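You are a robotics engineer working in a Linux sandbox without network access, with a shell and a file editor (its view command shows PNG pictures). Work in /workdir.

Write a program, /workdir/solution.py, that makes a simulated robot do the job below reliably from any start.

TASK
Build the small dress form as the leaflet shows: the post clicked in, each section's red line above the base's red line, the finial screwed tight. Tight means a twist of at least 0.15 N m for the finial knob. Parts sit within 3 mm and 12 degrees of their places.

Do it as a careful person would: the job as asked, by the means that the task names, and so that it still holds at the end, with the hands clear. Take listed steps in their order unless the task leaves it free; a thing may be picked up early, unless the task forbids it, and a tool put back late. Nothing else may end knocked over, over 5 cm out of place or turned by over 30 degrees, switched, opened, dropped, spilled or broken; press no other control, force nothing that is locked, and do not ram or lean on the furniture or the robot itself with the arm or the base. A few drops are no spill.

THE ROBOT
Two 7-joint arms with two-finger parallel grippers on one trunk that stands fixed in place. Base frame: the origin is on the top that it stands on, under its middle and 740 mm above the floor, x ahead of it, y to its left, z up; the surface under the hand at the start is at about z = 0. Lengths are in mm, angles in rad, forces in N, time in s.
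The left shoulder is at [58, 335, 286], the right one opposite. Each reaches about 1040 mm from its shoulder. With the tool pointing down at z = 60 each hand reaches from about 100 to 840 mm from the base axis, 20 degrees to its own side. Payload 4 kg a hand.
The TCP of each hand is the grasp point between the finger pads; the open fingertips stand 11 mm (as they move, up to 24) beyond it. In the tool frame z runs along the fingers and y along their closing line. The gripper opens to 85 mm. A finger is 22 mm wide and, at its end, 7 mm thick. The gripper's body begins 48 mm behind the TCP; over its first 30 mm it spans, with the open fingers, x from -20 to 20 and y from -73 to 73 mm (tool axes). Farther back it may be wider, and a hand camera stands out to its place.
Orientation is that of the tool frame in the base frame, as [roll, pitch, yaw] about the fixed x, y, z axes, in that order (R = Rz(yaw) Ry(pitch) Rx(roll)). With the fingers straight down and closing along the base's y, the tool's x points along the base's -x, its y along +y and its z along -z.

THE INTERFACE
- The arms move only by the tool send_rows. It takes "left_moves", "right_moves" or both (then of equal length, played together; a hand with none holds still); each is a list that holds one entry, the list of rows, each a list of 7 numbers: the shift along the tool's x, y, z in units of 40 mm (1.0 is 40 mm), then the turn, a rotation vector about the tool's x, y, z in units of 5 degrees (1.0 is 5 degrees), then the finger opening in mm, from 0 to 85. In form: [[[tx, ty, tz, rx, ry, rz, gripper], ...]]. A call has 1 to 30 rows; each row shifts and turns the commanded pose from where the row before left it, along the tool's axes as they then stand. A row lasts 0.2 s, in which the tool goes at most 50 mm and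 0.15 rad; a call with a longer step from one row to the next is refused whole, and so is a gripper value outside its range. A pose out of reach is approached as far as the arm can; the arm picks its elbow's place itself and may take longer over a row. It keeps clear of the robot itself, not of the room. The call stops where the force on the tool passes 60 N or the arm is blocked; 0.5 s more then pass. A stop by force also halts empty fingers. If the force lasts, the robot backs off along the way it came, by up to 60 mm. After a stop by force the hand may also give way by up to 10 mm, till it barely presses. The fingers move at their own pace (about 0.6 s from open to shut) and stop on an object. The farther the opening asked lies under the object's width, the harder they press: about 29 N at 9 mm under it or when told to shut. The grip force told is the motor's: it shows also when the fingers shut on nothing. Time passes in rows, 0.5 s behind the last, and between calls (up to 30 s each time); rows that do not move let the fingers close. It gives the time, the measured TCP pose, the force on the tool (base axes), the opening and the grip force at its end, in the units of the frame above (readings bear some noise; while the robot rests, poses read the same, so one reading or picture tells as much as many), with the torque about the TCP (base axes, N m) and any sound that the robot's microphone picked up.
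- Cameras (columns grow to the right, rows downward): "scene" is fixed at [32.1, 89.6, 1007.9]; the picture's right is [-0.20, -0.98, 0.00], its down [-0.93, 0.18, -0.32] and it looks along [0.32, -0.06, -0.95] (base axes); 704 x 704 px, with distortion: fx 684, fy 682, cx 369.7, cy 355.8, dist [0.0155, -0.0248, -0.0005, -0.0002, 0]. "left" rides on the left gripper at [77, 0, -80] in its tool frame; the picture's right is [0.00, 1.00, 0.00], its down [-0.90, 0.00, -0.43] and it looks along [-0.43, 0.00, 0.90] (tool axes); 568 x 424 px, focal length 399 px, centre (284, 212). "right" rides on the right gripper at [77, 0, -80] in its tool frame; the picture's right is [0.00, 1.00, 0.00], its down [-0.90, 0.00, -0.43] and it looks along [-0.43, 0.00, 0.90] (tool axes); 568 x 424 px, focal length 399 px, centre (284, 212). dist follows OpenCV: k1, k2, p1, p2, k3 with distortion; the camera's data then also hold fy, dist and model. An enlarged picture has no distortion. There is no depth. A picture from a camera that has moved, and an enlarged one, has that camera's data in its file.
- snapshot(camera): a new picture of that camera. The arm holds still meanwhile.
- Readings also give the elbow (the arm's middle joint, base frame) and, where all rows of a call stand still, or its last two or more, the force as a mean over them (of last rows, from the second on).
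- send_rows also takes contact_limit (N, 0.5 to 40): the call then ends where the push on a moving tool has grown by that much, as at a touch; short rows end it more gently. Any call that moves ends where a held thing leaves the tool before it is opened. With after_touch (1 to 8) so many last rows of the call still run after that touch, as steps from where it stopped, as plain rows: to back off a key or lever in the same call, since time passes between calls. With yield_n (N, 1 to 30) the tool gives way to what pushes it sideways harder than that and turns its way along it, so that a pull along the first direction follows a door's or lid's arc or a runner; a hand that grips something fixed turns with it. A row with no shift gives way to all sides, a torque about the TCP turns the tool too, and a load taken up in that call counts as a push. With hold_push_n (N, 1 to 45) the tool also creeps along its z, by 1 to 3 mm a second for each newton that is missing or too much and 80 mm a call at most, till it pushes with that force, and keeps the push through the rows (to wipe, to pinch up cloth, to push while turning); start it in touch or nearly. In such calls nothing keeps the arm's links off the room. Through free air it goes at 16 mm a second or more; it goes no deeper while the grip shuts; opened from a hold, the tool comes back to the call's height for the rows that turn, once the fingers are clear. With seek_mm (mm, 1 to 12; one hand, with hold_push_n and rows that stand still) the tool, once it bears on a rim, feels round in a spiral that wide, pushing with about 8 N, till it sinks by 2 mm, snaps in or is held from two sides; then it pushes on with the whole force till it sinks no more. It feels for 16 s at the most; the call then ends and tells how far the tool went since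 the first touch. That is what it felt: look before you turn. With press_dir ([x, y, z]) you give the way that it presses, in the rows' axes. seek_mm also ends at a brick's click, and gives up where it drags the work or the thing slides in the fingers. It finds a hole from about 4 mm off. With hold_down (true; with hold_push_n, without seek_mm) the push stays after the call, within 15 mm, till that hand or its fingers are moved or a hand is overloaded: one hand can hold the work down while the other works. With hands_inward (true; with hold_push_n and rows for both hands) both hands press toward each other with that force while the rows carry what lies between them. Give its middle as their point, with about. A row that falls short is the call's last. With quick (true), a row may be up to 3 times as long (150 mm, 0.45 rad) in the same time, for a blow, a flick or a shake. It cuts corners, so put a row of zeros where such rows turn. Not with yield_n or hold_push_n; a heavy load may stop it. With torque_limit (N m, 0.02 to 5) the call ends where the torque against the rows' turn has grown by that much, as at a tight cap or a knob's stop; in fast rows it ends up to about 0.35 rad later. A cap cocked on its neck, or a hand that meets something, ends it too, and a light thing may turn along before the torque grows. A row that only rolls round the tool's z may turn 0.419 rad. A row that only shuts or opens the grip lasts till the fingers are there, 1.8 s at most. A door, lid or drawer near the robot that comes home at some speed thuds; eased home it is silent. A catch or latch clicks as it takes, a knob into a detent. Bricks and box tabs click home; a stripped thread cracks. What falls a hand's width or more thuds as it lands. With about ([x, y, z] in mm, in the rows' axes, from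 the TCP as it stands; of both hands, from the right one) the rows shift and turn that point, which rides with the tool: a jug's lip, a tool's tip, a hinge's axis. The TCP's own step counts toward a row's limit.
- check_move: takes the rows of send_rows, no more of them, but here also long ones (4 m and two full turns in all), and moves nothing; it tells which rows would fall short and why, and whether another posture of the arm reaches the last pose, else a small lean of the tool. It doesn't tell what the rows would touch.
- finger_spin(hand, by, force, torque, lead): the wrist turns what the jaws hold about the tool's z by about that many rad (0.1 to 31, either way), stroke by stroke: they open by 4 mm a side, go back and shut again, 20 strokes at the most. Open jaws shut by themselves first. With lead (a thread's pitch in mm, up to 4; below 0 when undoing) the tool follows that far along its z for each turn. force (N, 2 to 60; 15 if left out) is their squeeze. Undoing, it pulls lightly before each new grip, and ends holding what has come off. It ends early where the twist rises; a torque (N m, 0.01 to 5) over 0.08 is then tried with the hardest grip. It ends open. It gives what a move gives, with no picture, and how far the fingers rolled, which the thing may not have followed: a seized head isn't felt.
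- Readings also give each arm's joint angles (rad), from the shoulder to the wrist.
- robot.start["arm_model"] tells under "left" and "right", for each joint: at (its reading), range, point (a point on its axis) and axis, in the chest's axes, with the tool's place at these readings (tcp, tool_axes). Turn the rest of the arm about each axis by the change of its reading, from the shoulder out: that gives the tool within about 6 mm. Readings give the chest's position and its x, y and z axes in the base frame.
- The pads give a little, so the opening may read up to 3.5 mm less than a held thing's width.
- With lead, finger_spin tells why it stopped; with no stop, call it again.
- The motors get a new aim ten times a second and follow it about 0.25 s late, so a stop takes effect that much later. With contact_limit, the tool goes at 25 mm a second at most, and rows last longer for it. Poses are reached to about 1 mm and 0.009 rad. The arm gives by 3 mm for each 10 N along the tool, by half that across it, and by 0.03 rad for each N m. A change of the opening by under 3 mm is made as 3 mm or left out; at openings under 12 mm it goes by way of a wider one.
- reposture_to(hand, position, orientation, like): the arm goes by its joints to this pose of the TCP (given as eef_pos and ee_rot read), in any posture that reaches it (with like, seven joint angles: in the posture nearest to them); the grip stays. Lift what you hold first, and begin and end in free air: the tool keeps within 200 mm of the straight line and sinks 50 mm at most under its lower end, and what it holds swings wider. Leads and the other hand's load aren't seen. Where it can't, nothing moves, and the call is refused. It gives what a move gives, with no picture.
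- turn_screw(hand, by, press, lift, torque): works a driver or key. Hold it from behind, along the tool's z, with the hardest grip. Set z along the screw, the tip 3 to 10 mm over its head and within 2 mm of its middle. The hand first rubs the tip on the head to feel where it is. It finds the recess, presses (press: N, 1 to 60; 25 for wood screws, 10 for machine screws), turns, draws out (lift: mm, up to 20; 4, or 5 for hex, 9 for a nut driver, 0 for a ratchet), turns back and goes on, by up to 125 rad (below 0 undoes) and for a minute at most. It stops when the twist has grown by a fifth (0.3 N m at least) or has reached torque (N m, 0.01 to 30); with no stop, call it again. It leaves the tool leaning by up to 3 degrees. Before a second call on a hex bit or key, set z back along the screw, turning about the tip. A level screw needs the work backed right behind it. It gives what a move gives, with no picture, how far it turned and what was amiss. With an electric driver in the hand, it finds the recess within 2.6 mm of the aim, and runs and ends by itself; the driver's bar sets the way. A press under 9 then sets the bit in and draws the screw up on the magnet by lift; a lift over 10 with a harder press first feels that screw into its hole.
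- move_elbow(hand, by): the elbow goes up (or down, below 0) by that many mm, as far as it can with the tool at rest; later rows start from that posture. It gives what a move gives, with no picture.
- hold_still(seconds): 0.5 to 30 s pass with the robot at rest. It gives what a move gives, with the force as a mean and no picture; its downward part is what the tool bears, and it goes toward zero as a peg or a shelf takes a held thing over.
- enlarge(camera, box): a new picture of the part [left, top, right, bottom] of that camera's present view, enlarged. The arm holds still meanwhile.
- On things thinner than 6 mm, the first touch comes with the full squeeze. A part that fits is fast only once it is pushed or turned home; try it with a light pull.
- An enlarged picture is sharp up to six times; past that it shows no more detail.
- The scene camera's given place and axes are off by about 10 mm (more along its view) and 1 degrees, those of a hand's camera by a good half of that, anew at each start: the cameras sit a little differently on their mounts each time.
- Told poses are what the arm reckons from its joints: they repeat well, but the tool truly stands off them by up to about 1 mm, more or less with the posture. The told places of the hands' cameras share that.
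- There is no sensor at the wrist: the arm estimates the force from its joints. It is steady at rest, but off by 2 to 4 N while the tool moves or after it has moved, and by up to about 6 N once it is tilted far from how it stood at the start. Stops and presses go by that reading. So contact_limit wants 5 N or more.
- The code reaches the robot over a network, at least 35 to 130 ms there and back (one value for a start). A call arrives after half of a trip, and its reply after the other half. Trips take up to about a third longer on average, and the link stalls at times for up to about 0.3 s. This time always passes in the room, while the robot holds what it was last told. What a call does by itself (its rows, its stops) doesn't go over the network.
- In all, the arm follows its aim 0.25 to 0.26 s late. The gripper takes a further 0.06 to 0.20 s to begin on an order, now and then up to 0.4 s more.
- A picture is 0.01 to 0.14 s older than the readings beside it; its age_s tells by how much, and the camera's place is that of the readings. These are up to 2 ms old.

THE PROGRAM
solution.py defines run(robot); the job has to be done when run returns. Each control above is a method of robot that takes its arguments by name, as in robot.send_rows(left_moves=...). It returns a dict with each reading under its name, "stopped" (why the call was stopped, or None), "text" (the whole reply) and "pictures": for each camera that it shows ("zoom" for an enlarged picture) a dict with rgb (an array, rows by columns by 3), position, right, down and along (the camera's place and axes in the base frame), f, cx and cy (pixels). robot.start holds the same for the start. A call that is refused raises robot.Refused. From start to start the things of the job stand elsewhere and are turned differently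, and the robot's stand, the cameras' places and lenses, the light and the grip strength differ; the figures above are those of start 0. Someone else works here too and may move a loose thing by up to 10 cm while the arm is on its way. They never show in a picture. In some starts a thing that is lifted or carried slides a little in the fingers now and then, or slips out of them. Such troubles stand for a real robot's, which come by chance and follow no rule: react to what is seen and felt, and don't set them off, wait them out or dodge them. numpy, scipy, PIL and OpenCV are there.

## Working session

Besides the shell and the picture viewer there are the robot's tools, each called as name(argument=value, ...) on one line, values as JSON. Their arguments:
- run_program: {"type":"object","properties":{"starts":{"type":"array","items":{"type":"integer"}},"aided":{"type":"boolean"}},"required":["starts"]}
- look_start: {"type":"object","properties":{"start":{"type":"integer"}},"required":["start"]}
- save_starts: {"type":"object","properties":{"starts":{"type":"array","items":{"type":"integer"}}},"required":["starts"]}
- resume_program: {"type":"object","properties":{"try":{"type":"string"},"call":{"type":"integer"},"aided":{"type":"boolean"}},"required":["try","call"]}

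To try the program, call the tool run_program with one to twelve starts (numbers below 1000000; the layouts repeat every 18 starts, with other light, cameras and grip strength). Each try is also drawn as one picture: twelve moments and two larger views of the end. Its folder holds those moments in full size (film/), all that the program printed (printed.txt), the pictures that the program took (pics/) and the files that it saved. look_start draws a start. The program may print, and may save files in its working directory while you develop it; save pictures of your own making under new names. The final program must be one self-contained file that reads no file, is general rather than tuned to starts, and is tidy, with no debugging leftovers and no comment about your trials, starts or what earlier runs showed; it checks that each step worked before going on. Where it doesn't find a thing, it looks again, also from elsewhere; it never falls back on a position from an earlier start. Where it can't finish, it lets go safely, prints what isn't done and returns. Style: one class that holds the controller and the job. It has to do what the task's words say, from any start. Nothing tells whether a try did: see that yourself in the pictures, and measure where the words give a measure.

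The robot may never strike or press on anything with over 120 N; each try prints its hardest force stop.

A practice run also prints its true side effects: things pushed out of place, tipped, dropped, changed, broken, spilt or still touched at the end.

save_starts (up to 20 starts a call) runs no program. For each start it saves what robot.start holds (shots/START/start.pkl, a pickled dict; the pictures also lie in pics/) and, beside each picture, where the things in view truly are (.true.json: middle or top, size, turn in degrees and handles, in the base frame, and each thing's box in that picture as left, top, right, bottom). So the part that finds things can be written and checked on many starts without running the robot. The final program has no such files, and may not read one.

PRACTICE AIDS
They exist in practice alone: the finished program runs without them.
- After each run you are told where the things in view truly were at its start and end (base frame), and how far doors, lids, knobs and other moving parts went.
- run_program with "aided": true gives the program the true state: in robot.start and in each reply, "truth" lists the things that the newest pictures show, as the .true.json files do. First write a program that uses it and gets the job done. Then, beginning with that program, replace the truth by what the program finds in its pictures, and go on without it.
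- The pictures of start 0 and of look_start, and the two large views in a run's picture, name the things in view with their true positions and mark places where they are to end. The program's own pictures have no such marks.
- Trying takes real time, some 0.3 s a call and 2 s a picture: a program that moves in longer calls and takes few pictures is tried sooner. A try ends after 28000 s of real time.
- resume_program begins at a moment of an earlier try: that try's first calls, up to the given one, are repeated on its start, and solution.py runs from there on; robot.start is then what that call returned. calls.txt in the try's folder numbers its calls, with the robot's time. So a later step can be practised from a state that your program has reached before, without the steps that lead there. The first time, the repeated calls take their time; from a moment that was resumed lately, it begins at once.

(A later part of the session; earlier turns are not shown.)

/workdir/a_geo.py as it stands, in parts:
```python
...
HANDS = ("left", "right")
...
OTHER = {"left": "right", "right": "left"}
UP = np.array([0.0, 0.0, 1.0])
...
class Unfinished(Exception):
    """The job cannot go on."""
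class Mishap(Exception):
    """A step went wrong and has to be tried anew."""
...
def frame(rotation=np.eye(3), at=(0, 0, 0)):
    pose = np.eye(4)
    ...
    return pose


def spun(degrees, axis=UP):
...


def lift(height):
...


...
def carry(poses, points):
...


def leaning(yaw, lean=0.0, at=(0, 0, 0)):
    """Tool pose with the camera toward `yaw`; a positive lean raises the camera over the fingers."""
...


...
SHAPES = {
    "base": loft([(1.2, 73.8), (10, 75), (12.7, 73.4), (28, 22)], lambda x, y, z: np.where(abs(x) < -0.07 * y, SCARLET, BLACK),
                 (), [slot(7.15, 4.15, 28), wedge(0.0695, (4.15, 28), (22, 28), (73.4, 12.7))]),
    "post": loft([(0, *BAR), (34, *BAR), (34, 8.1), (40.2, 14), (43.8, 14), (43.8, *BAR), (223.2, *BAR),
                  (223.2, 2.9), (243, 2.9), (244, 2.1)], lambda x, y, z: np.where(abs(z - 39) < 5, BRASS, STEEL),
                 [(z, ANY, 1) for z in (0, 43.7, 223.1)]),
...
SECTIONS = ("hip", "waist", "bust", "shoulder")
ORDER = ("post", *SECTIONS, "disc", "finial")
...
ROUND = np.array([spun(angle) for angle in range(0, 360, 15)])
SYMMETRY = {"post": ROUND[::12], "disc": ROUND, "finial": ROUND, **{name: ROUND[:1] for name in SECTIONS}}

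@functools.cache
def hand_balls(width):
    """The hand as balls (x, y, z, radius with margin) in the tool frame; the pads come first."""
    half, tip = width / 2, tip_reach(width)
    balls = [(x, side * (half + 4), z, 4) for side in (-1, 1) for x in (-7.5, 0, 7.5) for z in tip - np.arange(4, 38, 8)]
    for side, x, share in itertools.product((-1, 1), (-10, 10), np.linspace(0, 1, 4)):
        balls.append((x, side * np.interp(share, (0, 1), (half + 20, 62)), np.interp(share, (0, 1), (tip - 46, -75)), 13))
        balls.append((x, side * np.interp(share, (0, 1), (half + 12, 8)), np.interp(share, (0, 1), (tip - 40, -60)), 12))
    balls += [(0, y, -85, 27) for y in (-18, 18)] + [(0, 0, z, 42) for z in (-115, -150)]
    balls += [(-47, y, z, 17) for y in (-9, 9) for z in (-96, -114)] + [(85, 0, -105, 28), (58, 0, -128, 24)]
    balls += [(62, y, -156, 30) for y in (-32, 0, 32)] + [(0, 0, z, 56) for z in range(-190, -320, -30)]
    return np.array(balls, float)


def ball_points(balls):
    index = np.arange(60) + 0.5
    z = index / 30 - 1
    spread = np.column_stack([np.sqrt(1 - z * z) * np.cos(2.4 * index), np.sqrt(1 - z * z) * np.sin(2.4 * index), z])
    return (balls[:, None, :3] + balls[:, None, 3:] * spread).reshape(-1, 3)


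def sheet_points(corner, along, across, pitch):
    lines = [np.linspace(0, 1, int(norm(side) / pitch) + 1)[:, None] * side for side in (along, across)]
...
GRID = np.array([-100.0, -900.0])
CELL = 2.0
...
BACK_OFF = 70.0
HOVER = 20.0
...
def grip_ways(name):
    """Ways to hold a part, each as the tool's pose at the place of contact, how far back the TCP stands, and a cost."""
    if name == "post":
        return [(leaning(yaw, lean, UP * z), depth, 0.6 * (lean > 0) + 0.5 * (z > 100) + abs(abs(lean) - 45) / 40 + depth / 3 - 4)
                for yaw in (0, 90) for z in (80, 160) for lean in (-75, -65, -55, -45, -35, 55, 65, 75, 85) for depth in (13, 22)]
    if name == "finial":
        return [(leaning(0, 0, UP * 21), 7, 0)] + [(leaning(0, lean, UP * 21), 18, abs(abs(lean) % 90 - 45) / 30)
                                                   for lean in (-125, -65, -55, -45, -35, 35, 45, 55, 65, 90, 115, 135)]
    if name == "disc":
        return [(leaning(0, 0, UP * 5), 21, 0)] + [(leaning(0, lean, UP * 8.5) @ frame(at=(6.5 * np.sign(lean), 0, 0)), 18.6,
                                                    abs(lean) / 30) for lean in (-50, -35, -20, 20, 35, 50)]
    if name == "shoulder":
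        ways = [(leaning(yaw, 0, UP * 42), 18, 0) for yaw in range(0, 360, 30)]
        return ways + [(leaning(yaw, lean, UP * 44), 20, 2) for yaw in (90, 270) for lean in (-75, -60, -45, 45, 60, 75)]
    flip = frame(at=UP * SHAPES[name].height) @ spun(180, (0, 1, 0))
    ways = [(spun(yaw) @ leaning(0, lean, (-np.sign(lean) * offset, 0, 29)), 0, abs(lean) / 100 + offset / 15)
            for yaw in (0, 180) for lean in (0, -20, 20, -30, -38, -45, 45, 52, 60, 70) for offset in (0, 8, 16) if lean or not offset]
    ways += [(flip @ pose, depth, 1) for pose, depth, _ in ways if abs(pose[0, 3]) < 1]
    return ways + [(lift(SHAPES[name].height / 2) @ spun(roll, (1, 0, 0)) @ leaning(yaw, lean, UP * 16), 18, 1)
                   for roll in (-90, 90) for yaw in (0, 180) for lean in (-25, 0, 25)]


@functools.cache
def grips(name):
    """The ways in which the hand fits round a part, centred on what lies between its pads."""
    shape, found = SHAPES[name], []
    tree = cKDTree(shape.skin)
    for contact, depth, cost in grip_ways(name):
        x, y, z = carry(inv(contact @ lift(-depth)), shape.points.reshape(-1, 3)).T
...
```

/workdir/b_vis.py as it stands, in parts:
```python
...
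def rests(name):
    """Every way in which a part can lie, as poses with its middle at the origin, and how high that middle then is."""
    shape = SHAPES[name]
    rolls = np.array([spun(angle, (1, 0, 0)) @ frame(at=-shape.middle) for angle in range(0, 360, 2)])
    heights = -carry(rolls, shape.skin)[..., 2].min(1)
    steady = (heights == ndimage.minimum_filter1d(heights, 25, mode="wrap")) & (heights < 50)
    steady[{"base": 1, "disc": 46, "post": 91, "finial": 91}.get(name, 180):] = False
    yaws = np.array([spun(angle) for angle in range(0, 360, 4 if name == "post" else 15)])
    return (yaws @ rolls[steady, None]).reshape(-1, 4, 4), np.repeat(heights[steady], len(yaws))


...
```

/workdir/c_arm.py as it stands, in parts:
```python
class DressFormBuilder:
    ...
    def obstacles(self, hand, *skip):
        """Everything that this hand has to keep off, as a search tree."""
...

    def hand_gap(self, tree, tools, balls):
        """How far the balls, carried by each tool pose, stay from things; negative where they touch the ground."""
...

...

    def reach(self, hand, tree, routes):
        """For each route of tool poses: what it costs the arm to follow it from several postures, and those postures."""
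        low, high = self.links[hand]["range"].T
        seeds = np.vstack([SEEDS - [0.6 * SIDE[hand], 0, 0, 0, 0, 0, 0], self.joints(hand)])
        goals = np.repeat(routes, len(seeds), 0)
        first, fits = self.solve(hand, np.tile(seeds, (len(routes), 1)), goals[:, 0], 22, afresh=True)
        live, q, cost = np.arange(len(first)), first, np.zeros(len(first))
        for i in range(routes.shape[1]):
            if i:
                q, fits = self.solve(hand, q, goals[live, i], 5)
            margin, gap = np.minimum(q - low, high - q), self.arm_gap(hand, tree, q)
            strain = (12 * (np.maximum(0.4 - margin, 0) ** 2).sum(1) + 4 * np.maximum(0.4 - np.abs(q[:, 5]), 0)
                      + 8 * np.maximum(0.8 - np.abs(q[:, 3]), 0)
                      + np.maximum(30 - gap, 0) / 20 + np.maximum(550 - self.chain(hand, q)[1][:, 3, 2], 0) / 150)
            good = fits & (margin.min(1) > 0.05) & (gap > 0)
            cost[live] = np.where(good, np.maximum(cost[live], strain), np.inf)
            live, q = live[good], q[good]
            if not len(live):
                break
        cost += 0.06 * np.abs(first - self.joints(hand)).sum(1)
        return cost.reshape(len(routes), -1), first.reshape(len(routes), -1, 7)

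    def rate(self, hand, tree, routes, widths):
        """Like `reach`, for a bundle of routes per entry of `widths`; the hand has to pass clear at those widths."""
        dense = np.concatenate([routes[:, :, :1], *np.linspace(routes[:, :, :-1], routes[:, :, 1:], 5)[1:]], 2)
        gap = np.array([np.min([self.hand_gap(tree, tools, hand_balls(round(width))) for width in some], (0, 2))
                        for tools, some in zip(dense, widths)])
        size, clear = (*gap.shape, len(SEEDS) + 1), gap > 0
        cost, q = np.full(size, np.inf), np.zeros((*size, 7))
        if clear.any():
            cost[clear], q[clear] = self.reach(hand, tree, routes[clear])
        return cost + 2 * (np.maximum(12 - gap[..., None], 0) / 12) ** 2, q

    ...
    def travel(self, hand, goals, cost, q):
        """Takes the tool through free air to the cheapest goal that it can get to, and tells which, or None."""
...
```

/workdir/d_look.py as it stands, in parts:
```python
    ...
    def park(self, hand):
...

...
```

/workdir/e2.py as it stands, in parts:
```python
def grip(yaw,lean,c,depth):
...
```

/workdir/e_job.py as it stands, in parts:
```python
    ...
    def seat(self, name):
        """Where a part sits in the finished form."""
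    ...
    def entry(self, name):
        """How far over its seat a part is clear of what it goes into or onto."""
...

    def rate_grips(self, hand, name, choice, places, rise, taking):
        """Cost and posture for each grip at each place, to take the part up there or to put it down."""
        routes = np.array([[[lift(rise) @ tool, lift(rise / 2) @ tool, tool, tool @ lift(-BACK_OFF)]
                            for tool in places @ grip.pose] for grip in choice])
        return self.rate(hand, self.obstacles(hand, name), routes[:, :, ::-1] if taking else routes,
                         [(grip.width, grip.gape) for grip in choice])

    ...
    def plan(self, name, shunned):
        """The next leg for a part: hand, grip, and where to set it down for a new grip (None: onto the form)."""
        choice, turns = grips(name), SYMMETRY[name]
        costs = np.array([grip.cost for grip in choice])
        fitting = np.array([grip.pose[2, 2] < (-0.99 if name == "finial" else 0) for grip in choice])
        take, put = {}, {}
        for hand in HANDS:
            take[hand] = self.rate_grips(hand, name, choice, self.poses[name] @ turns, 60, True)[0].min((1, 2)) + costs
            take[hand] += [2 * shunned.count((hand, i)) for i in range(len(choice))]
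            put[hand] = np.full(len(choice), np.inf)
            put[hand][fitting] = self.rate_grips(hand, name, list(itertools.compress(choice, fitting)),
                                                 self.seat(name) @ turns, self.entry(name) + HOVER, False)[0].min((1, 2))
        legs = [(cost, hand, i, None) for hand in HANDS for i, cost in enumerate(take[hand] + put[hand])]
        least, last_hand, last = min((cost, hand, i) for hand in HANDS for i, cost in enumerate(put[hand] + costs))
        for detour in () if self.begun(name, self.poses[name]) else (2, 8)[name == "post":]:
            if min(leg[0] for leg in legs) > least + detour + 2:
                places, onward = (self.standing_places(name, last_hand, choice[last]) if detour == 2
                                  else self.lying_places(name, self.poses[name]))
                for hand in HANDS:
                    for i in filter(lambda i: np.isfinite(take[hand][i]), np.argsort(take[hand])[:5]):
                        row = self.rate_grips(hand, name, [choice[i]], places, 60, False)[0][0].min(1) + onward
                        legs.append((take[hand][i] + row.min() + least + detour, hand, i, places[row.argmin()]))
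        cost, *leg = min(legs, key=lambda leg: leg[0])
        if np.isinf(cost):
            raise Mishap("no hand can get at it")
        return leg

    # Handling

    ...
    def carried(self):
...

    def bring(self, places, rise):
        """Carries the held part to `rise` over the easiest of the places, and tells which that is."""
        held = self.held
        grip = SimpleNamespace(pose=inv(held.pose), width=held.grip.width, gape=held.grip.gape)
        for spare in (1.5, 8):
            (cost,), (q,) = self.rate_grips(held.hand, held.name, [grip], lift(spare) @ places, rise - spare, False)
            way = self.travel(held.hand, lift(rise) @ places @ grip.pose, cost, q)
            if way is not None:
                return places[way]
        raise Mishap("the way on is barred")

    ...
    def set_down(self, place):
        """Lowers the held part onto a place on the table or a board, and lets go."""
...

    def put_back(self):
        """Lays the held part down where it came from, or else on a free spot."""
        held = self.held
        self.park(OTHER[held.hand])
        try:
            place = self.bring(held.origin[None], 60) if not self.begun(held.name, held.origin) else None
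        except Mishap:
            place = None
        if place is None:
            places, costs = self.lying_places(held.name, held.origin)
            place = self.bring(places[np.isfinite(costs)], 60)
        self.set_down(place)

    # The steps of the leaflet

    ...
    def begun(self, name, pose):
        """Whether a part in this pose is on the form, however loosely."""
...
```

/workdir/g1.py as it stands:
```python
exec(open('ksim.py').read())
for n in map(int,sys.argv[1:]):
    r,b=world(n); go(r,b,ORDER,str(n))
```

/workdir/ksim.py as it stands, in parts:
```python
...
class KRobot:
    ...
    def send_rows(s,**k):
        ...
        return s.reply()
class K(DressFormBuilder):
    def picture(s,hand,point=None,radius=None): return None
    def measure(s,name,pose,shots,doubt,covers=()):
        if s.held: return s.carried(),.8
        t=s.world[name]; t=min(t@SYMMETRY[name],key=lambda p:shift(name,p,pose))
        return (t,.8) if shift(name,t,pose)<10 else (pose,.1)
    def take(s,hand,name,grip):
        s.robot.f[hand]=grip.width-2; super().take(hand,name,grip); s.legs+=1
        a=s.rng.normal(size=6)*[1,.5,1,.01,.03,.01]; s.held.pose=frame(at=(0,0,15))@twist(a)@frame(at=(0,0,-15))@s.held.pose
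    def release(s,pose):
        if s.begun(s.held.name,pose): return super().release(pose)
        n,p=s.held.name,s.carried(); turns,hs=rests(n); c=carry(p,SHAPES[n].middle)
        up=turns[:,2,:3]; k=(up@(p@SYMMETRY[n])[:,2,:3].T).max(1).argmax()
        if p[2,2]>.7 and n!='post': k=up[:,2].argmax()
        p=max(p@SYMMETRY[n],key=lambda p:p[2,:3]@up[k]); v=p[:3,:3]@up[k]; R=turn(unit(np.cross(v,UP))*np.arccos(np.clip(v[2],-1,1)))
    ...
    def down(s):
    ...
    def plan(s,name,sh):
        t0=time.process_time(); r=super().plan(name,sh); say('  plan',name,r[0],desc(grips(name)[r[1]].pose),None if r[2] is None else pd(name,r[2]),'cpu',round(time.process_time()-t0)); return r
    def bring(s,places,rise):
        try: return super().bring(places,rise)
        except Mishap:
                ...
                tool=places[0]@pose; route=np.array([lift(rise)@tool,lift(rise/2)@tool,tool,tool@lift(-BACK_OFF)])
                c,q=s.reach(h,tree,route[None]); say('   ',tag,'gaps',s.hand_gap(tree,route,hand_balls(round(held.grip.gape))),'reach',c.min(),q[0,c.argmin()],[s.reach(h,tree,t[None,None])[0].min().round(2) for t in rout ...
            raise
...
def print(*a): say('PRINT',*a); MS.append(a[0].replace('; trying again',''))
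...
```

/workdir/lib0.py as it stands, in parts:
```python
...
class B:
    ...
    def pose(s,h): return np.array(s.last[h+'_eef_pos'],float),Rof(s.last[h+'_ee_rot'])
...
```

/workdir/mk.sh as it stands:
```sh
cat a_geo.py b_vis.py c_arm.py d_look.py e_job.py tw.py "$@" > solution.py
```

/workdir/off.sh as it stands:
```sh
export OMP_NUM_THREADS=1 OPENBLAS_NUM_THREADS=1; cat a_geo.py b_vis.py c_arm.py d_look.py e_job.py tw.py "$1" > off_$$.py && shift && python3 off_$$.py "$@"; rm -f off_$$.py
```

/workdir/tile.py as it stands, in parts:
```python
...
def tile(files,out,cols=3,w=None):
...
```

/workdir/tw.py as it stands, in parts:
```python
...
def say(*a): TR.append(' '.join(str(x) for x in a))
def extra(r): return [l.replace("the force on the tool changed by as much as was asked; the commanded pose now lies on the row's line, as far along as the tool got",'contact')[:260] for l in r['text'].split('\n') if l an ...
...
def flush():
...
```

```bash
cd /workdir && sed -n 509,517p runs/030_start3/calls.txt | cut -c1-260; echo; sed -n 232,240p runs/030_start0/calls.txt | cut -c1-260; grep -B8 -A2 "left the tool" runs/028_start2/trace.txt | cut -c1-220; ls runs/030_start3 | head -30
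```

```text
509 1117.9 s send_rows
510 1119.7 s send_rows
511 1123.3 s reposture_to
512 1126.6 s reposture_to
513 1126.7 s snapshot
514 1127.2 s enlarge
515 1130.8 s reposture_to
516 1133.8 s reposture_to
517 1137.9 s reposture_to

232 485.6 s send_rows
233 487.2 s send_rows
234 488.8 s send_rows
235 490.5 s send_rows
236 490.6 s enlarge
237 494.6 s reposture_to
238 495.4 s send_rows
239 497.1 s send_rows
240 500.8 s reposture_to
[596 t1552] take left finial .
    fit 100 take finial 2 0.63 [ 2.86 -0.37  0.56 -2.23 -0.89  0.  ] [390.7 -40.  261.8] tilt 1.4 yaw -109.6
    fit 101 take finial 4 0.62 [ 0.35 -0.02 -0.68 -0.33  0.06  0.  ] [390.7 -40.2 261.2] tilt 1.7 yaw -109.6
    jaws 0 26.8 21.5
     ! 611 1584.7 send_rows ['heard: pop']
    fit 102 check_hold finial 1 0.92 [ 1.2   0.53 -1.5  -0.91 -3.18  0.  ] [390.9 -41.2 319.4] tilt 4.7 yaw -109.7
[612 t1585] bring . 60
     ! 614 1588.3 reposture_to ['stops so far: 1, the hardest at 74 N', 'stopped (left hand): the force on the tool passed its limit at 74 N (the readings are from after the stop); the commanded pose is now the measured 
     ! 615 1589.6 reposture_to ['heard: thud', 'stops so far: 1, the hardest at 74 N', 'stopped (left hand): the held thing left the tool; the commanded pose is now the measured one']
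PRINT finial: it slipped out of the fingers; trying again
[615 t1590] recover finial
--
    jaws 0 26.8 21.6
     ! 755 1886.2 send_rows ['stops so far: 1, the hardest at 74 N']
    fit 118 check_hold finial 1 0.59 [-0.44 -0.25 -1.44 -0.46  2.02 -0.01] [171.8   0.2  84.8] tilt 88.9 yaw 120.5
[756 t1886] bring . 60
     ! 757 1888.7 reposture_to ['stops so far: 1, the hardest at 74 N']
     ! 758 1892.0 reposture_to ['stops so far: 1, the hardest at 74 N']
     ! 759 1895.3 reposture_to ['stops so far: 1, the hardest at 74 N']
     ! 760 1898.2 reposture_to ['stops so far: 1, the hardest at 74 N']
     ! 761 1901.1 reposture_to ['stops so far: 1, the hardest at 74 N', 'stopped (left hand): the held thing left the tool; the commanded pose is now the measured one']
PRINT finial: it slipped out of the fingers; trying again
[761 t1901] recover finial
--
     ! 809 2003.0 send_rows ['stops so far: 1, the hardest at 74 N']
    fit 124 take finial 4 0.63 [ 0.42  0.1  -0.57 -0.1   0.54 -0.  ] [152.4  -2.5  23. ] tilt 91.7 yaw 107.7
     ! 811 2003.9 send_rows ['stops so far: 1, the hardest at 74 N']
     ! 812 2005.2 send_rows ['stops so far: 1, the hardest at 74 N']
    jaws 0 26.8 21.9
     ! 813 2007.0 send_rows ['stops so far: 1, the hardest at 74 N']
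    fit 125 check_hold finial 1 0.59 [ 0.35  0.21 -1.91  0.39  0.35 -0.  ] [154.   -2.5  82.5] tilt 91.8 yaw 106.6
[814 t2007] bring . 60
     ! 815 2011.1 reposture_to ['stops so far: 1, the hardest at 74 N', 'stopped (left hand): the held thing left the tool; the commanded pose is now the measured one']
PRINT finial: it slipped out of the fingers; trying again
[815 t2011] recover finial
calls.txt
film
film.png
log0.png
log1.png
log2.png
log3.png
log4.png
log5.png
log6.png
log7.png
log8.png
log9.png
pics
printed.txt
solution.py
state.pkl
state_bust.pkl
state_disc.pkl
state_finial.pkl
state_hip.pkl
state_post.pkl
state_shoulder.pkl
state_waist.pkl
trace.txt
```

```bash
cd /workdir && sed -n 500,510p runs/030_start3/calls.txt | cut -c1-260; cat > e10.py <<'EOF'
def run(robot):
    s=robot.start; say(s['time_s'],s['right_width'],s['right_finger_force'],s['right_eef_pos'])
    R=Rotation.from_euler('xyz',s['right_ee_rot']).as_matrix(); d=(R[2]*10/40).tolist()
    for k in range(4):
        r=robot.send_rows(right_moves=[[[*d,0,0,0,0]]*6]); say(r['time_s'],r['right_width'],r['right_finger_force'],r['right_eef_pos'],extra(r))
    for k in range(3):
        r=robot.hold_still(seconds=10); say(r['time_s'],r['right_width'],r['right_finger_force'],r['right_eef_pos'],extra(r))
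    flush()
EOF
sh mk.sh e10.py
```

```text
500 1107.2 s send_rows
501 1109.5 s send_rows
502 1109.6 s enlarge
503 1111.5 s send_rows
504 1111.6 s enlarge
505 1112.6 s send_rows
506 1114.2 s send_rows
507 1115.6 s send_rows
508 1117.2 s send_rows
509 1117.9 s send_rows
510 1119.7 s send_rows
```

resume_program(try="030_start3", call=506)

```text
start 3: the program ran to its end; ended at 1156 s after 7 calls; force stops 0; side effects: form bust is still touched; picture: runs/031_start3/film.png
truly, at the start (base frame, mm): dress form base middle [221.0, -95.0, 14.0], turned 166.0 degrees; hip section middle [214.0, 281.0, 32.0], turned -2.0 degrees; waist section middle [316.0, 118.0, 32.0], turned -99.0 degrees; bust section middle [201.0, 90.0, 30.0], turned -25.0 degrees; shoulder section middle [351.0, 247.0, 33.0], turned 17.0 degrees; neck disc middle [212.0, -306.0, 14.0], turned 145.0 degrees; form post middle [275.0, -344.0, 27.0], turned 1.0 degrees; dress form leaflet middle [484.0, -108.0, 133.0], turned -88.0 degrees; torso parts board middle [252.0, 160.0, 5.0], turned -90.0 degrees; post parts board middle [230.0, -345.0, 14.0], turned -89.0 degrees
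truly, at the end (base frame, mm): dress form base middle [221.0, -95.0, 14.0], turned 166.0 degrees; hip section middle [220.0, -96.0, 77.0], turned 167.0 degrees; waist section middle [222.0, -95.0, 122.0], turned 165.0 degrees; bust section middle [202.0, 90.0, 271.0], turned -25.0 degrees; shoulder section middle [351.0, 247.0, 33.0], turned 17.0 degrees; neck disc middle [212.0, -306.0, 14.0], turned 145.0 degrees; form post middle [221.0, -95.0, 132.0], turned -13.0 degrees; torso parts board middle [252.0, 160.0, 5.0], turned -90.0 degrees; dress form leaflet middle [484.0, -108.0, 133.0], turned -88.0 degrees; blue sample shorts middle [249.0, 443.0, 31.0], its own corners (two of the hem, then the upper outer ends) [[208.0, 403.0, 1.0], [335.0, 431.0, 2.0], [300.0, 480.0, 2.0], [164.0, 490.0, 1.0]], the middle of its top edge [253.0, 551.0, 4.0], 23% lying open
```

```bash
cd /workdir && cat runs/031_start3/trace.txt; cat > e10.py <<'EOF'
def run(robot):
    s=robot.start; say(s['time_s'],s['right_width'],s['right_finger_force'],s['right_eef_pos'])
    R=Rotation.from_euler('xyz',s['right_ee_rot']).as_matrix(); d=(R[2]*10/40).tolist()
    w=49.5
    r=robot.send_rows(right_moves=[[[0,0,0,0,0,0,w]]]); say(r['time_s'],r['right_width'],r['right_finger_force'],r['right_eef_pos'],extra(r))
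    for k in range(3):
        r=robot.send_rows(right_moves=[[[*d,0,0,0,w]]*6]); say(r['time_s'],r['right_width'],r['right_finger_force'],r['right_eef_pos'],extra(r))
        if r['stopped']: break
    for k in range(1):
        r=robot.hold_still(seconds=10); say(r['time_s'],r['right_width'],r['right_finger_force'],r['right_eef_pos'],extra(r))
    flush()
EOF
sh mk.sh e10.py
```

```text
1116.9 50.0 21.7 [199.8, 89.7, 39.0]
1118.7 50.0 22.0 [200.3, 90.0, 99.5] []
1120.5 50.0 22.4 [200.1, 90.1, 158.9] []
1122.2 50.0 22.0 [200.8, 90.5, 220.2] []
1124.0 50.0 22.6 [201.0, 90.5, 279.7] []
1134.5 50.0 22.2 [200.5, 90.6, 279.7] []
1145.1 50.0 22.4 [200.5, 90.6, 279.7] []
1155.7 50.0 22.4 [200.5, 90.6, 279.7] []
```

resume_program(try="030_start3", call=506)

```text
start 3: the program ran to its end; ended at 1135 s after 5 calls; force stops 0; side effects: form bust is still touched; picture: runs/032_start3/film.png
truly, at the start (base frame, mm): dress form base middle [221.0, -95.0, 14.0], turned 166.0 degrees; hip section middle [214.0, 281.0, 32.0], turned -2.0 degrees; waist section middle [316.0, 118.0, 32.0], turned -99.0 degrees; bust section middle [201.0, 90.0, 30.0], turned -25.0 degrees; shoulder section middle [351.0, 247.0, 33.0], turned 17.0 degrees; neck disc middle [212.0, -306.0, 14.0], turned 145.0 degrees; form post middle [275.0, -344.0, 27.0], turned 1.0 degrees; dress form leaflet middle [484.0, -108.0, 133.0], turned -88.0 degrees; torso parts board middle [252.0, 160.0, 5.0], turned -90.0 degrees; post parts board middle [230.0, -345.0, 14.0], turned -89.0 degrees
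truly, at the end (base frame, mm): dress form base middle [221.0, -95.0, 14.0], turned 166.0 degrees; hip section middle [220.0, -96.0, 77.0], turned 167.0 degrees; waist section middle [222.0, -95.0, 122.0], turned 165.0 degrees; bust section middle [203.0, 90.0, 210.0], turned -26.0 degrees; shoulder section middle [351.0, 247.0, 33.0], turned 17.0 degrees; neck disc middle [212.0, -306.0, 14.0], turned 145.0 degrees; form post middle [221.0, -95.0, 132.0], turned -13.0 degrees; torso parts board middle [252.0, 160.0, 5.0], turned -90.0 degrees; dress form leaflet middle [484.0, -108.0, 133.0], turned -88.0 degrees; blue sample shorts middle [249.0, 443.0, 31.0], its own corners (two of the hem, then the upper outer ends) [[208.0, 403.0, 1.0], [335.0, 431.0, 2.0], [300.0, 480.0, 2.0], [164.0, 490.0, 1.0]], the middle of its top edge [253.0, 551.0, 4.0], 23% lying open
```

```bash
cd /workdir && cat runs/032_start3/trace.txt
```

```text
1116.9 50.0 21.7 [199.8, 89.7, 39.0]
1119.0 52.5 6.7 [200.4, 89.5, 39.1] []
1120.8 52.5 6.6 [200.8, 89.5, 99.2] []
1122.5 52.5 6.3 [200.7, 89.9, 159.5] []
1124.3 52.5 7.1 [201.5, 89.4, 219.8] []
1134.8 52.5 6.6 [201.4, 89.5, 219.5] []
```

```bash
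cd /workdir && python3 - <<'EOF'
s=open('c_arm.py').read()
s=s.replace("def reach(self, hand, tree, routes):","def reach(self, hand, tree, routes, caution):")
s=s.replace("good = fits & (margin.min(1) > 0.05) & (gap > 0)","good = fits & (margin.min(1) > 0.05 + 0.015 * caution) & (gap > 2 * caution)")
a=s.index("    def rate(self"); b=s.index("        size, clear = ")
s=s[:a]+'''    def rate(self, hand, tree, routes, widths, caution=0):
        """Like `reach`, for a bundle of routes per entry of `widths`; the hand has to pass clear at those widths.

        `caution` widens the margins, by so many mm at the gripper's body.
        """
        def balls(width):
            plain = hand_balls(round(width))
            return plain + np.outer(np.clip(-plain[:, 2] / 80, 0, 2), (0, 0, 0, caution))

        dense = np.concatenate([routes[:, :, :1], *np.linspace(routes[:, :, :-1], routes[:, :, 1:], 5)[1:]], 2)
        gap = np.array([np.min([self.hand_gap(tree, tools, balls(width)) for width in some], (0, 2))
                        for tools, some in zip(dense, widths)])
'''+s[b:]
s=s.replace("self.reach(hand, tree, routes[clear])","self.reach(hand, tree, routes[clear], caution)")
open('c_arm.py','w').write(s)
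s=open('e_job.py').read()
s=s.replace("def rate_grips(self, hand, name, choice, places, rise, taking):","def rate_grips(self, hand, name, choice, places, rise, taking, caution=0):")
s=s.replace("[(grip.width, grip.gape) for grip in choice])","[(grip.width, grip.gape) for grip in choice], caution)")
s=s.replace("self.entry(name) + HOVER, False)[0]","self.entry(name) + HOVER, False, 3)[0]")
s=s.replace('''        for spare in (1.5, 8):
            (cost,), (q,) = self.rate_grips(held.hand, held.name, [grip], lift(spare) @ places, rise - spare, False)
''','''        for spare, caution in ((1.5, 0), (8, -2)):
            (cost,), (q,) = self.rate_grips(held.hand, held.name, [grip], lift(spare) @ places, rise - spare, False, caution)
''')
open('e_job.py','w').write(s)
s=open('ksim.py').read()
s=s.replace("s.reach(h,tree,route[None])","s.reach(h,tree,route[None],0)").replace("s.reach(h,tree,t[None,None])","s.reach(h,tree,t[None,None],0)")
open('ksim.py','w').write(s)
EOF
sed -i 's/cKDTree(STAND),g\[None,None\]); b.state=dict(b.state); b.state\[h+._joint angles.\]=q\[0\]/cKDTree(STAND),g[None,None],0); b.state=dict(b.state); b.state[h+"_joint angles"]=q[0,c.argmin()]/' f14.py
(sh off.sh g1.py 0 2 4 6 8 10 12 14 16 > v/a.txt 2>&1 & sh off.sh g1.py 1 3 5 7 9 11 13 15 17 > v/b.txt 2>&1; wait); cat v/a.txt v/b.txt
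```

```text
Still running in the background as job /tmp/bash_jobs.1000/cb7887dd77f9 (pid 5669).
```

```bash
cd /workdir && cat v/a.txt v/b.txt; grep -h "plan" v/k_*.txt | grep -v None | cut -c1-120
```

```text
0 ok legs 10 calls 302 path 345 short 0 cpu 58 []
2 ok legs 8 calls 273 path 358 short 0 cpu 53 []
4 ok legs 11 calls 330 path 417 short 0 cpu 78 []
6 ok legs 9 calls 295 path 368 short 0 cpu 63 []
8 ok legs 9 calls 300 path 397 short 0 cpu 63 []
10 ok legs 11 calls 333 path 391 short 0 cpu 107 []
12 FAIL the finial would not go on legs 31 calls 661 path 575 short 0 cpu 308 []
14 ok legs 8 calls 271 path 349 short 0 cpu 51 []
16 ok legs 8 calls 270 path 354 short 0 cpu 62 []
1 ok legs 8 calls 268 path 363 short 0 cpu 57 []
3 ok legs 10 calls 338 path 411 short 0 cpu 60 []
5 ok legs 8 calls 282 path 350 short 0 cpu 51 []
7 ok legs 8 calls 317 path 427 short 0 cpu 72 []
9 ok legs 9 calls 302 path 375 short 0 cpu 71 []
11 ok legs 9 calls 308 path 404 short 0 cpu 71 []
13 ok legs 9 calls 320 path 411 short 0 cpu 79 []
15 ok legs 9 calls 298 path 397 short 0 cpu 64 []
17 FAIL the hip would not go on legs 25 calls 538 path 290 short 0 cpu 334 []
  plan hip left y0 L-30 [ 0.  2. 29.] [316.  364.   31.5] tilt 0.0 yaw -30.0 cpu 4
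  plan waist left y180 L0 [-0. -1. 29.] [412.  220.   31.5] tilt 0.0 yaw 90.0 cpu 7
  plan finial left y0 L45 [-13.   0.  34.] [ 332. -196.   26.] tilt 0.0 yaw -30.0 cpu 6
  plan finial left y0 L-45 [13.  0. 34.] [ 236. -260.   26.] tilt 0.0 yaw 150.0 cpu 10
  plan hip right y0 L0 [ 0.  2. 29.] [172.   60.   22.5] tilt 0.0 yaw 120.0 cpu 6
  plan waist left y180 L0 [-0. -1. 29.] [396.  172.   31.5] tilt 0.0 yaw 60.0 cpu 10
  plan finial right y0 L115 [-16.  -0.  13.] [ 331.2 -194.6   13.5] tilt 82.0 yaw 120.0 cpu 12
  plan finial right y0 L45 [-13.   0.  34.] [ 476. -308.   17.] tilt 0.0 yaw 90.0 cpu 16
  plan hip right y0 L-20 [ 0.  2. 29.] [204.   28.   22.5] tilt 0.0 yaw 120.0 cpu 5
  plan finial right y0 L65 [-16.   0.  29.] [ 428. -324.   17.] tilt 0.0 yaw 90.0 cpu 7
  plan hip left y0 L-30 [ 0.  2. 29.] [444.  428.   22.5] tilt 0.0 yaw -60.0 cpu 7
  plan finial right y0 L115 [-16.  -0.  13.] [ 379.2 -146.6   13.5] tilt 82.0 yaw 120.0 cpu 10
  plan finial right y0 L115 [-16.  -0.  13.] [ 379.2 -146.6   13.5] tilt 82.0 yaw 120.0 cpu 9
  plan finial right y0 L115 [-16.  -0.  13.] [ 379.2 -146.6   13.5] tilt 82.0 yaw 120.0 cpu 10
  plan finial right y0 L115 [-16.  -0.  13.] [ 379.2 -146.6   13.5] tilt 82.0 yaw 120.0 cpu 10
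  plan finial right y0 L115 [-16.  -0.  13.] [ 379.2 -146.6   13.5] tilt 82.0 yaw 120.0 cpu 11
  plan finial right y0 L115 [-16.  -0.  13.] [ 379.2 -146.6   13.5] tilt 82.0 yaw 120.0 cpu 11
  plan finial right y0 L115 [-16.  -0.  13.] [ 379.2 -146.6   13.5] tilt 82.0 yaw 120.0 cpu 12
  plan finial right y0 L115 [-16.  -0.  13.] [ 379.2 -146.6   13.5] tilt 82.0 yaw 120.0 cpu 10
  plan finial right y0 L115 [-16.  -0.  13.] [ 379.2 -146.6   13.5] tilt 82.0 yaw 120.0 cpu 9
  plan finial right y0 L115 [-16.  -0.  13.] [ 379.2 -146.6   13.5] tilt 82.0 yaw 120.0 cpu 10
  plan finial right y0 L115 [-16.  -0.  13.] [ 379.2 -146.6   13.5] tilt 82.0 yaw 120.0 cpu 10
  plan finial right y0 L115 [-16.  -0.  13.] [ 379.2 -146.6   13.5] tilt 82.0 yaw 120.0 cpu 9
  plan finial right y0 L115 [-16.  -0.  13.] [ 379.2 -146.6   13.5] tilt 82.0 yaw 120.0 cpu 9
  plan finial right y0 L115 [-16.  -0.  13.] [ 379.2 -146.6   13.5] tilt 82.0 yaw 120.0 cpu 9
  plan finial right y0 L115 [-16.  -0.  13.] [ 379.2 -146.6   13.5] tilt 82.0 yaw 120.0 cpu 9
  plan finial right y0 L115 [-16.  -0.  13.] [ 379.2 -146.6   13.5] tilt 82.0 yaw 120.0 cpu 10
  plan finial right y0 L115 [-16.  -0.  13.] [ 379.2 -146.6   13.5] tilt 82.0 yaw 120.0 cpu 9
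  plan finial right y0 L115 [-16.  -0.  13.] [ 379.2 -146.6   13.5] tilt 82.0 yaw 120.0 cpu 9
  plan finial right y0 L115 [-16.  -0.  13.] [ 379.2 -146.6   13.5] tilt 82.0 yaw 120.0 cpu 9
  plan finial right y0 L115 [-16.  -0.  13.] [ 379.2 -146.6   13.5] tilt 82.0 yaw 120.0 cpu 9
  plan finial right y0 L115 [-16.  -0.  13.] [ 379.2 -146.6   13.5] tilt 82.0 yaw 120.0 cpu 10
  plan finial right y0 L115 [-16.  -0.  13.] [ 379.2 -146.6   13.5] tilt 82.0 yaw 120.0 cpu 10
  plan finial right y0 L115 [-16.  -0.  13.] [ 379.2 -146.6   13.5] tilt 82.0 yaw 120.0 cpu 12
  plan finial right y0 L115 [-16.  -0.  13.] [ 379.2 -146.6   13.5] tilt 82.0 yaw 120.0 cpu 10
  plan waist left y0 L20 [ 0. -1. 29.] [428.  300.   22.5] tilt 0.0 yaw -90.0 cpu 9
  plan finial right y0 L45 [-13.   0.  34.] [ 460. -356.   17.] tilt 0.0 yaw 60.0 cpu 6
  plan hip left y0 L0 [ 0.  2. 29.] [396.  124.   31.5] tilt 0.0 yaw 30.0 cpu 5
  plan waist left y180 L0 [-0. -1. 29.] [364.  172.   31.5] tilt 0.0 yaw 120.0 cpu 7
  plan finial right y0 L45 [-13.   0.  34.] [ 412. -308.   17.] tilt 0.0 yaw 90.0 cpu 6
  plan finial right y0 L-45 [13.  0. 34.] [ 268. -180.   17.] tilt 0.0 yaw 120.0 cpu 8
  plan hip right y-180 L180 [ 0.  2. 16.] [284.  236.   31.5] tilt 180.0 yaw 120.0 cpu 11
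  plan hip right y-180 L-160 [ 0.  2. 16.] [284.  236.   31.5] tilt 180.0 yaw 75.0 cpu 12
  plan hip right y-180 L-160 [ 0.  2. 16.] [284.  236.   31.5] tilt 180.0 yaw 75.0 cpu 13
  plan hip right y-180 L-160 [ 0.  2. 16.] [284.  236.   31.5] tilt 180.0 yaw 75.0 cpu 14
  plan hip right y-180 L-160 [ 0.  2. 16.] [284.  236.   31.5] tilt 180.0 yaw 75.0 cpu 13
  plan hip right y-180 L-160 [ 0.  2. 16.] [284.  236.   31.5] tilt 180.0 yaw 75.0 cpu 12
  plan hip right y-180 L-160 [ 0.  2. 16.] [284.  236.   31.5] tilt 180.0 yaw 75.0 cpu 12
  plan hip right y-180 L-160 [ 0.  2. 16.] [284.  236.   31.5] tilt 180.0 yaw 75.0 cpu 13
  plan hip right y-180 L-160 [ 0.  2. 16.] [284.  236.   31.5] tilt 180.0 yaw 75.0 cpu 12
  plan hip right y-180 L-160 [ 0.  2. 16.] [284.  236.   31.5] tilt 180.0 yaw 75.0 cpu 12
  plan hip right y-180 L-160 [ 0.  2. 16.] [284.  236.   31.5] tilt 180.0 yaw 75.0 cpu 12
  plan hip right y-180 L-160 [ 0.  2. 16.] [284.  236.   31.5] tilt 180.0 yaw 75.0 cpu 13
  plan hip right y-180 L-160 [ 0.  2. 16.] [284.  236.   31.5] tilt 180.0 yaw 75.0 cpu 13
  plan hip right y-180 L-160 [ 0.  2. 16.] [284.  236.   31.5] tilt 180.0 yaw 75.0 cpu 14
  plan hip right y-180 L-160 [ 0.  2. 16.] [284.  236.   31.5] tilt 180.0 yaw 75.0 cpu 13
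  plan hip right y-180 L-160 [ 0.  2. 16.] [284.  236.   31.5] tilt 180.0 yaw 75.0 cpu 13
  plan hip right y-180 L-160 [ 0.  2. 16.] [284.  236.   31.5] tilt 180.0 yaw 75.0 cpu 12
  plan hip right y-180 L-160 [ 0.  2. 16.] [284.  236.   31.5] tilt 180.0 yaw 75.0 cpu 12
  plan hip right y-180 L-160 [ 0.  2. 16.] [284.  236.   31.5] tilt 180.0 yaw 75.0 cpu 13
  plan hip right y-180 L-160 [ 0.  2. 16.] [284.  236.   31.5] tilt 180.0 yaw 75.0 cpu 14
  plan hip right y-180 L-160 [ 0.  2. 16.] [284.  236.   31.5] tilt 180.0 yaw 75.0 cpu 13
  plan hip right y-180 L-160 [ 0.  2. 16.] [284.  236.   31.5] tilt 180.0 yaw 75.0 cpu 14
  plan hip right y-180 L-160 [ 0.  2. 16.] [284.  236.   31.5] tilt 180.0 yaw 75.0 cpu 13
  plan hip right y-180 L-160 [ 0.  2. 16.] [284.  236.   31.5] tilt 180.0 yaw 75.0 cpu 13
  plan finial right y0 L-45 [13.  0. 34.] [ 204. -212.   17.] tilt 0.0 yaw 90.0 cpu 6
  plan hip left y0 L-30 [ 0.  2. 29.] [300.  364.   22.5] tilt 0.0 yaw 60.0 cpu 4
  plan waist right y0 L0 [ 0. -1. 29.] [316.  124.   31.5] tilt 0.0 yaw 90.0 cpu 5
  plan finial right y0 L-45 [13.  0. 34.] [ 364. -436.   17.] tilt 0.0 yaw -120.0 cpu 7
  plan hip right y0 L20 [ 0.  2. 29.] [204.   12.   22.5] tilt 0.0 yaw -150.0 cpu 4
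  plan waist left y180 L0 [-0. -1. 29.] [364.  172.   31.5] tilt 0.0 yaw 120.0 cpu 7
  plan finial right y0 L90 [-18.   0.  21.] [ 379.6 -165.6   13.5] tilt 82.0 yaw -105.0 cpu 7
  plan finial right y0 L45 [-13.   0.  34.] [ 396. -148.   17.] tilt 0.0 yaw 120.0 cpu 9
  plan finial right y0 L-45 [13.  0. 34.] [ 220. -244.   26.] tilt 0.0 yaw 60.0 cpu 9
  plan waist left y180 L0 [-0. -1. 29.] [396.  252.   31.5] tilt 0.0 yaw 120.0 cpu 8
  plan finial left y0 L-45 [13.  0. 34.] [ 284. -132.   26.] tilt 0.0 yaw 180.0 cpu 9
  plan finial right y0 L-45 [13.  0. 34.] [ 300. -196.   26.] tilt 0.0 yaw -30.0 cpu 5
  plan finial right y0 L115 [-16.  -0.  13.] [ 380.8 -165.4   13.5] tilt 82.0 yaw -60.0 cpu 7
  plan finial right y0 L-45 [13.  0. 34.] [ 380. -164.   17.] tilt 0.0 yaw -60.0 cpu 6
  plan hip left y180 L20 [ 0.  2. 29.] [204.  108.   22.5] tilt 0.0 yaw -90.0 cpu 6
  plan finial left y0 L-55 [15.  0. 31.] [ 300. -260.   26.] tilt 0.0 yaw 150.0 cpu 9
```

```bash
cd /workdir && cat > f18.py <<'EOF'
for n in ORDER:
    t,h=rests(n); k=90 if n=='post' else 24
    print(n,len(grips(n)),[(round(np.degrees(np.arctan2(p[2,1],p[2,2]))),round(x,1)) for p,x in zip(t[::k],h[::k].tolist())])
EOF
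sh off.sh f18.py
```

```text
post 72 [(92, 11.8)]
hip 64 [(0, 21.1), (90, 26.0), (180, 23.9), (-96, 28.9)]
waist 78 [(0, 20.1), (90, 24.4), (180, 24.9), (-94, 22.8)]
bust 80 [(0, 20.8), (74, 29.0), (180, 21.2), (-86, 23.5)]
shoulder 24 [(0, 15.9), (106, 20.7), (180, 32.1), (-104, 20.9)]
disc 7 [(0, 5.3)]
finial 13 [(0, 15.4), (82, 13.2)]
```

```bash
cd /workdir && python3 - <<'EOF'
s=open('a_geo.py').read()
a=s.index('    if name == "shoulder":\n        ways'); b=s.index('@functools.cache\ndef grips')
s=s[:a]+'''    flip = frame(at=UP * SHAPES[name].height) @ spun(180, (0, 1, 0))
    ways = [(spun(yaw) @ leaning(0, lean, (-np.sign(lean) * offset, 0, 29)), 0, abs(lean) / 100 + offset / 15)
            for yaw in (0, 180) for lean in (0, -20, 20, -30, -38, -45, 45, 52, 60, 70) for offset in (0, 8, 16) if lean or not offset]
    ways += [(leaning(yaw, lean, UP * 29), 8, 1.5) for yaw in (0, 180) for lean in (0, -25, 25)]
    flipped = [(flip @ spun(yaw) @ leaning(0, lean, (-np.sign(lean) * offset, 0, 29)), depth, 1) for yaw in (0, 180)
               for lean, offset, depth in ((0, 0, 0), (0, 0, 8), (-25, 0, 8), (25, 0, 8), (-45, 8, 0), (45, 8, 0), (70, 16, 0), (78, 16, 0))]
    if name == "shoulder":
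        return (flipped + [(leaning(yaw, 0, UP * 42), 18, 0) for yaw in range(0, 360, 30)]
                + [(leaning(yaw, lean, UP * 44), 20, 2) for yaw in (90, 270) for lean in (-75, -60, -45, 45, 60, 75)])
    return ways + flipped + [(lift(SHAPES[name].height / 2) @ spun(roll, (1, 0, 0)) @ leaning(yaw, lean, UP * 16), 18, 1)
                             for roll in (-90, 90) for yaw in (0, 180) for lean in (-25, 0, 25)]


'''+s[b:]
open('a_geo.py','w').write(s)

s=open('b_vis.py').read()
s=s.replace("minimum_filter1d(heights, 25, mode","minimum_filter1d(heights, 17, mode")
s=s.replace('''@functools.cache
def patches''','''@functools.cache
def layings(name):
    """Poses in which to let go of a part on level ground, the state that each leaves it in, and how unsure that is.

    A section that is let go at a tilt tips onto its foot. Last comes which of the poses are such tilts.
    """
    shape, found = SHAPES[name], []
    tilts = [spun(side * angle, axis) for side in (-1, 1) for axis, angles in (((1, 0, 0), (30, 38)), ((0, 1, 0), (35, 48)))
             for angle in angles]
    for rest in rests(name)[0][::90 if name == "post" else 24]:
        upright = rest[2, 2] > 0.99
        for yaw in ROUND[::24 if upright and name not in SECTIONS else 2]:
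            state = found[-1][1] + 1 if found else 0
            found += [(yaw @ rest @ turned, state, 1.0 - upright, False) for turned in SYMMETRY[name]]
            found += [(yaw @ tilt @ rest, state, 8 * (1 - tilt[2, 2]), True) for tilt in tilts if upright and name in SECTIONS]
    poses, states, risks, tilted = map(np.array, zip(*found))
    poses[:, 2, 3] -= carry(poses, shape.skin)[..., 2].min(1)
    return poses, states, risks, tilted


@functools.cache
def patches''')
open('b_vis.py','w').write(s)

s=open('e_job.py').read()
a=s.index('    def rate_grips'); b=s.index('    # Handling')
s=s[:a]+'''    def rate_grips(self, hand, name, choice, places, rise, taking, caution=0):
        """Costs and postures for each grip at each place, to take the part up there or to put it down."""
        routes = np.array([[[lift(rise) @ tool, lift(rise / 2) @ tool, tool, tool @ lift(-BACK_OFF)]
                            for tool in places @ grip.pose] for grip in choice])
        return self.rate(hand, self.obstacles(hand, name), routes[:, :, ::-1] if taking else routes,
                         [(grip.width, grip.gape) for grip in choice], caution)

    def free_spots(self, name, near):
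        """Flat, free spots where a part can be set down, the nearest first."""
        radius = max(SHAPES[name].span, 25)
        size = int(2 * (SHAPES[name].radii.max() + 10) / CELL)
        flat = ndimage.maximum_filter(self.floor, size) == ndimage.minimum_filter(self.floor, size)
        cells = np.argwhere((flat & (self.sightings.sum(0) > 0))[::8, ::8]) * 8
        spots = np.column_stack([cells * CELL + GRID, self.floor[tuple(cells.T)]])
        spots = spots[(np.abs(spots[:, :2] - (340, 0)) < (180, 450)).all(1)]
        spots = spots[self.obstacles("left", name).query(spots + 20 * UP)[0] > radius + 25]
        chosen = []
        for spot in spots[np.argsort(norm(spots - near, axis=1))]:
            if all(norm(spot - other) > 100 for other in chosen):
                chosen.append(spot)
        return np.array([frame(at=spot) for spot in chosen[:10]]).reshape(-1, 4, 4)

    def plan(self, name, shunned):
        """The next leg for a part: hand, grip, and where to set it down for a new grip (None: onto the form).

        It weighs all chains of grips and resting places, and rates a grip at a spot once the best chain uses it.
        """
        pose, choice, (lying, states, risks, tilted) = self.poses[name], grips(name), layings(name)
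        holds, spots = list(itertools.product(HANDS, range(len(choice)))), self.free_spots(name, pose[:3, 3])
        effort = np.array([2 + choice[i].cost + 2 * shunned.count((hand, i)) for hand, i in holds])
        take, put = (np.hstack([self.rate_grips(hand, name, choice, place @ SYMMETRY[name], *manner)[0].min((1, 2)) for hand in HANDS])
                     for place, *manner in ((pose, 60, True), (self.seat(name), self.entry(name) + HOVER, False, 3)))
        put[[choice[i].pose[2, 2] > (-0.99 if name == "finial" else 0) for _, i in holds]] = np.inf
        low = np.array([[(carry(lying @ grip.pose, balls[:, :3])[..., 2] - balls[:, 3]).min(1) < 1
                         for balls in (hand_balls(round(grip.width)), hand_balls(round(grip.gape)))] for grip in choice]).any(1)
        table = np.tile(np.where(low | self.begun(name, pose), np.inf, 0)[:, None], (2, len(spots), 1))
        unrated = np.ones((*table.shape[:2], 1))
        firsts, detours = np.unique(states, return_index=True)[1], norm((spots - pose)[:, :3, 3], axis=1)[:, None] / 400
        for attempt in range(400):
            laying = table + unrated * (0.6 + attempt / 50)
            lifting, finish = np.where(tilted, np.inf, laying), put + effort
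            for _ in range(3):
                onward = np.minimum.reduceat((lifting + finish[:, None, None]).min(0), firsts, axis=1)[:, states] + risks + detours
                finish = np.minimum(put, (laying + onward).min((1, 2), initial=np.inf)) + effort
            first = hold = np.argmin(take + finish)
            if np.isinf(take[first] + finish[first]):
                break
            places, links = [], []
            while finish[hold] < put[hold] + effort[hold]:
                spot, k = np.unravel_index(np.argmin(laying[hold] + onward), onward.shape)
                links.append((hold, spot))
                hold = np.argmin(lifting[:, spot, states == states[k]].min(1) + finish)
                links.append((hold, spot))
                places.append(spots[spot] @ lying[k])
            links = [link for link in links if unrated[link]]
            if not links:
                return *holds[first], places[0] if places else None
            for hold, spot in links:
                (hand, i), some = holds[hold], np.isfinite(table[hold, spot])
                if unrated[hold, spot]:
                    table[hold, spot, some] = self.rate_grips(hand, name, [choice[i]], spots[spot] @ lying[some], 60, False, 3)[0][0].min(1)
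                unrated[hold, spot] = 0
        raise Mishap("no hand can get at it")

'''+s[b:]
a=s.index('    def put_back'); b=s.index('    # The steps of the leaflet')
s=s[:a]+'''    def put_back(self):
        """Sets the held part down on a free spot, upright if it can be, or else where it came from."""
        held, (lying, _, risks, _) = self.held, layings(self.held.name)
        self.park(OTHER[held.hand])
        spots = self.free_spots(held.name, self.carried()[:3, 3])[:5, None]
        places = np.vstack([[held.origin], *(spots @ lying)])
        costs = np.hstack([np.inf if self.begun(held.name, held.origin) else 0, np.tile(risks + 2, len(spots))])
        steep = (places @ inv(held.pose))[:, 2, 2] < -0.1
        self.set_down(self.bring(places[steep], 60, costs[steep]))

'''+s[b:]
s=s.replace('''    def bring(self, places, rise):''','''    def bring(self, places, rise, costs=0.0):''')
s=s.replace('''way = self.travel(held.hand, lift(rise) @ places @ grip.pose, cost, q)''','''way = self.travel(held.hand, lift(rise) @ places @ grip.pose, cost + np.reshape(costs, (-1, 1)), q)''')
open('e_job.py','w').write(s)
s=open('ksim.py').read()
s=s.replace("def bring(s,places,rise):","def bring(s,places,rise,costs=0.):").replace("super().bring(places,rise)","super().bring(places,rise,costs)")
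s=s.replace("if p[2,2]>.7 and n!='post'","if p[2,2]>.6 and n!='post'")
s=s.replace("""        t0=time.process_time(); r=super().plan(name,sh);""","""        t0=time.process_time(); r=super().plan(name,sh);
        if s.legs>s.maxlegs: raise Unfinished('too many legs')
        """).replace("""
         say('  plan'""","""
        say('  plan'""").replace("class K(DressFormBuilder):","class K(DressFormBuilder):\n    maxlegs=20")
open('ksim.py','w').write(s)
EOF
sh off.sh f18.py; (sh off.sh g1.py 12 > v/a.txt 2>&1 & sh off.sh g1.py 17 > v/b.txt 2>&1; wait); cat v/a.txt v/b.txt v/k_12.txt v/k_17.txt
```

```text
post 72 [(92, 11.8)]
hip 80 [(0, 21.1), (90, 26.0), (180, 23.9), (-96, 28.9)]
waist 90 [(0, 20.1), (90, 24.4), (180, 24.9), (-94, 22.8)]
bust 82 [(0, 20.8), (74, 29.0), (180, 21.2), (-86, 23.5)]
shoulder 40 [(0, 15.9), (106, 20.7), (180, 32.1), (-104, 20.9)]
disc 7 [(0, 5.3), (90, 16.0)]
finial 13 [(0, 15.4), (82, 13.2), (142, 17.1), (180, 18.6)]
12 ok legs 10 calls 306 path 385 short 0 cpu 78 []
17 FAIL hip: no hand can get at it legs 1 calls 76 path 138 short 3 cpu 28 ['hip: no hand can get at it', 'hip: no hand can get at it', 'hip: no hand can get at it', 'hip: no hand can get at it']
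  plan post right y90 L-45 [ 0.  9. 89.] None cpu 7
  plan hip left y0 L-30 [ 0.  2. 29.] [316.  428.   22.5] tilt 0.0 yaw -60.0 cpu 7
  plan hip left y180 L-45 [-8.  2. 29.] None cpu 3
    way bring 5 0 4 1.5
  plan waist right y0 L-38 [16. -1. 29.] None cpu 3
    way bring 4 0 4 1.1
  plan bust left y0 L-38 [ 8. -3. 29.] None cpu 2
  plan shoulder left y0 L0 [ 0.  0. 60.] None cpu 1
  plan disc right y0 L20 [-0.  0. 28.] None cpu 5
  plan finial left y0 L115 [-16.  -0.  13.] [ 221.4 -196.8   22.5] tilt 82.0 yaw -30.0 cpu 9
  plan finial right y0 L-45 [13.  0. 34.] [ 204. -196.   26.] tilt 0.0 yaw 15.0 cpu 8
  plan finial left y0 L0 [ 0.  0. 28.] None cpu 9
  plan post right y90 L-45 [ 0.  9. 89.] None cpu 7
PRINT hip: no hand can get at it; trying again
PRINT hip: no hand can get at it; trying again
   SHORT [ 1.33  0.23  2.42  1.24 -0.17  2.07  1.02]
PRINT hip: no hand can get at it; trying again
   SHORT [ 1.33  0.23  2.42  1.24 -0.17  2.07  1.02]
PRINT hip: no hand can get at it; trying again
   SHORT [ 1.33  0.23  2.42  1.24 -0.17  2.07  1.02]
```

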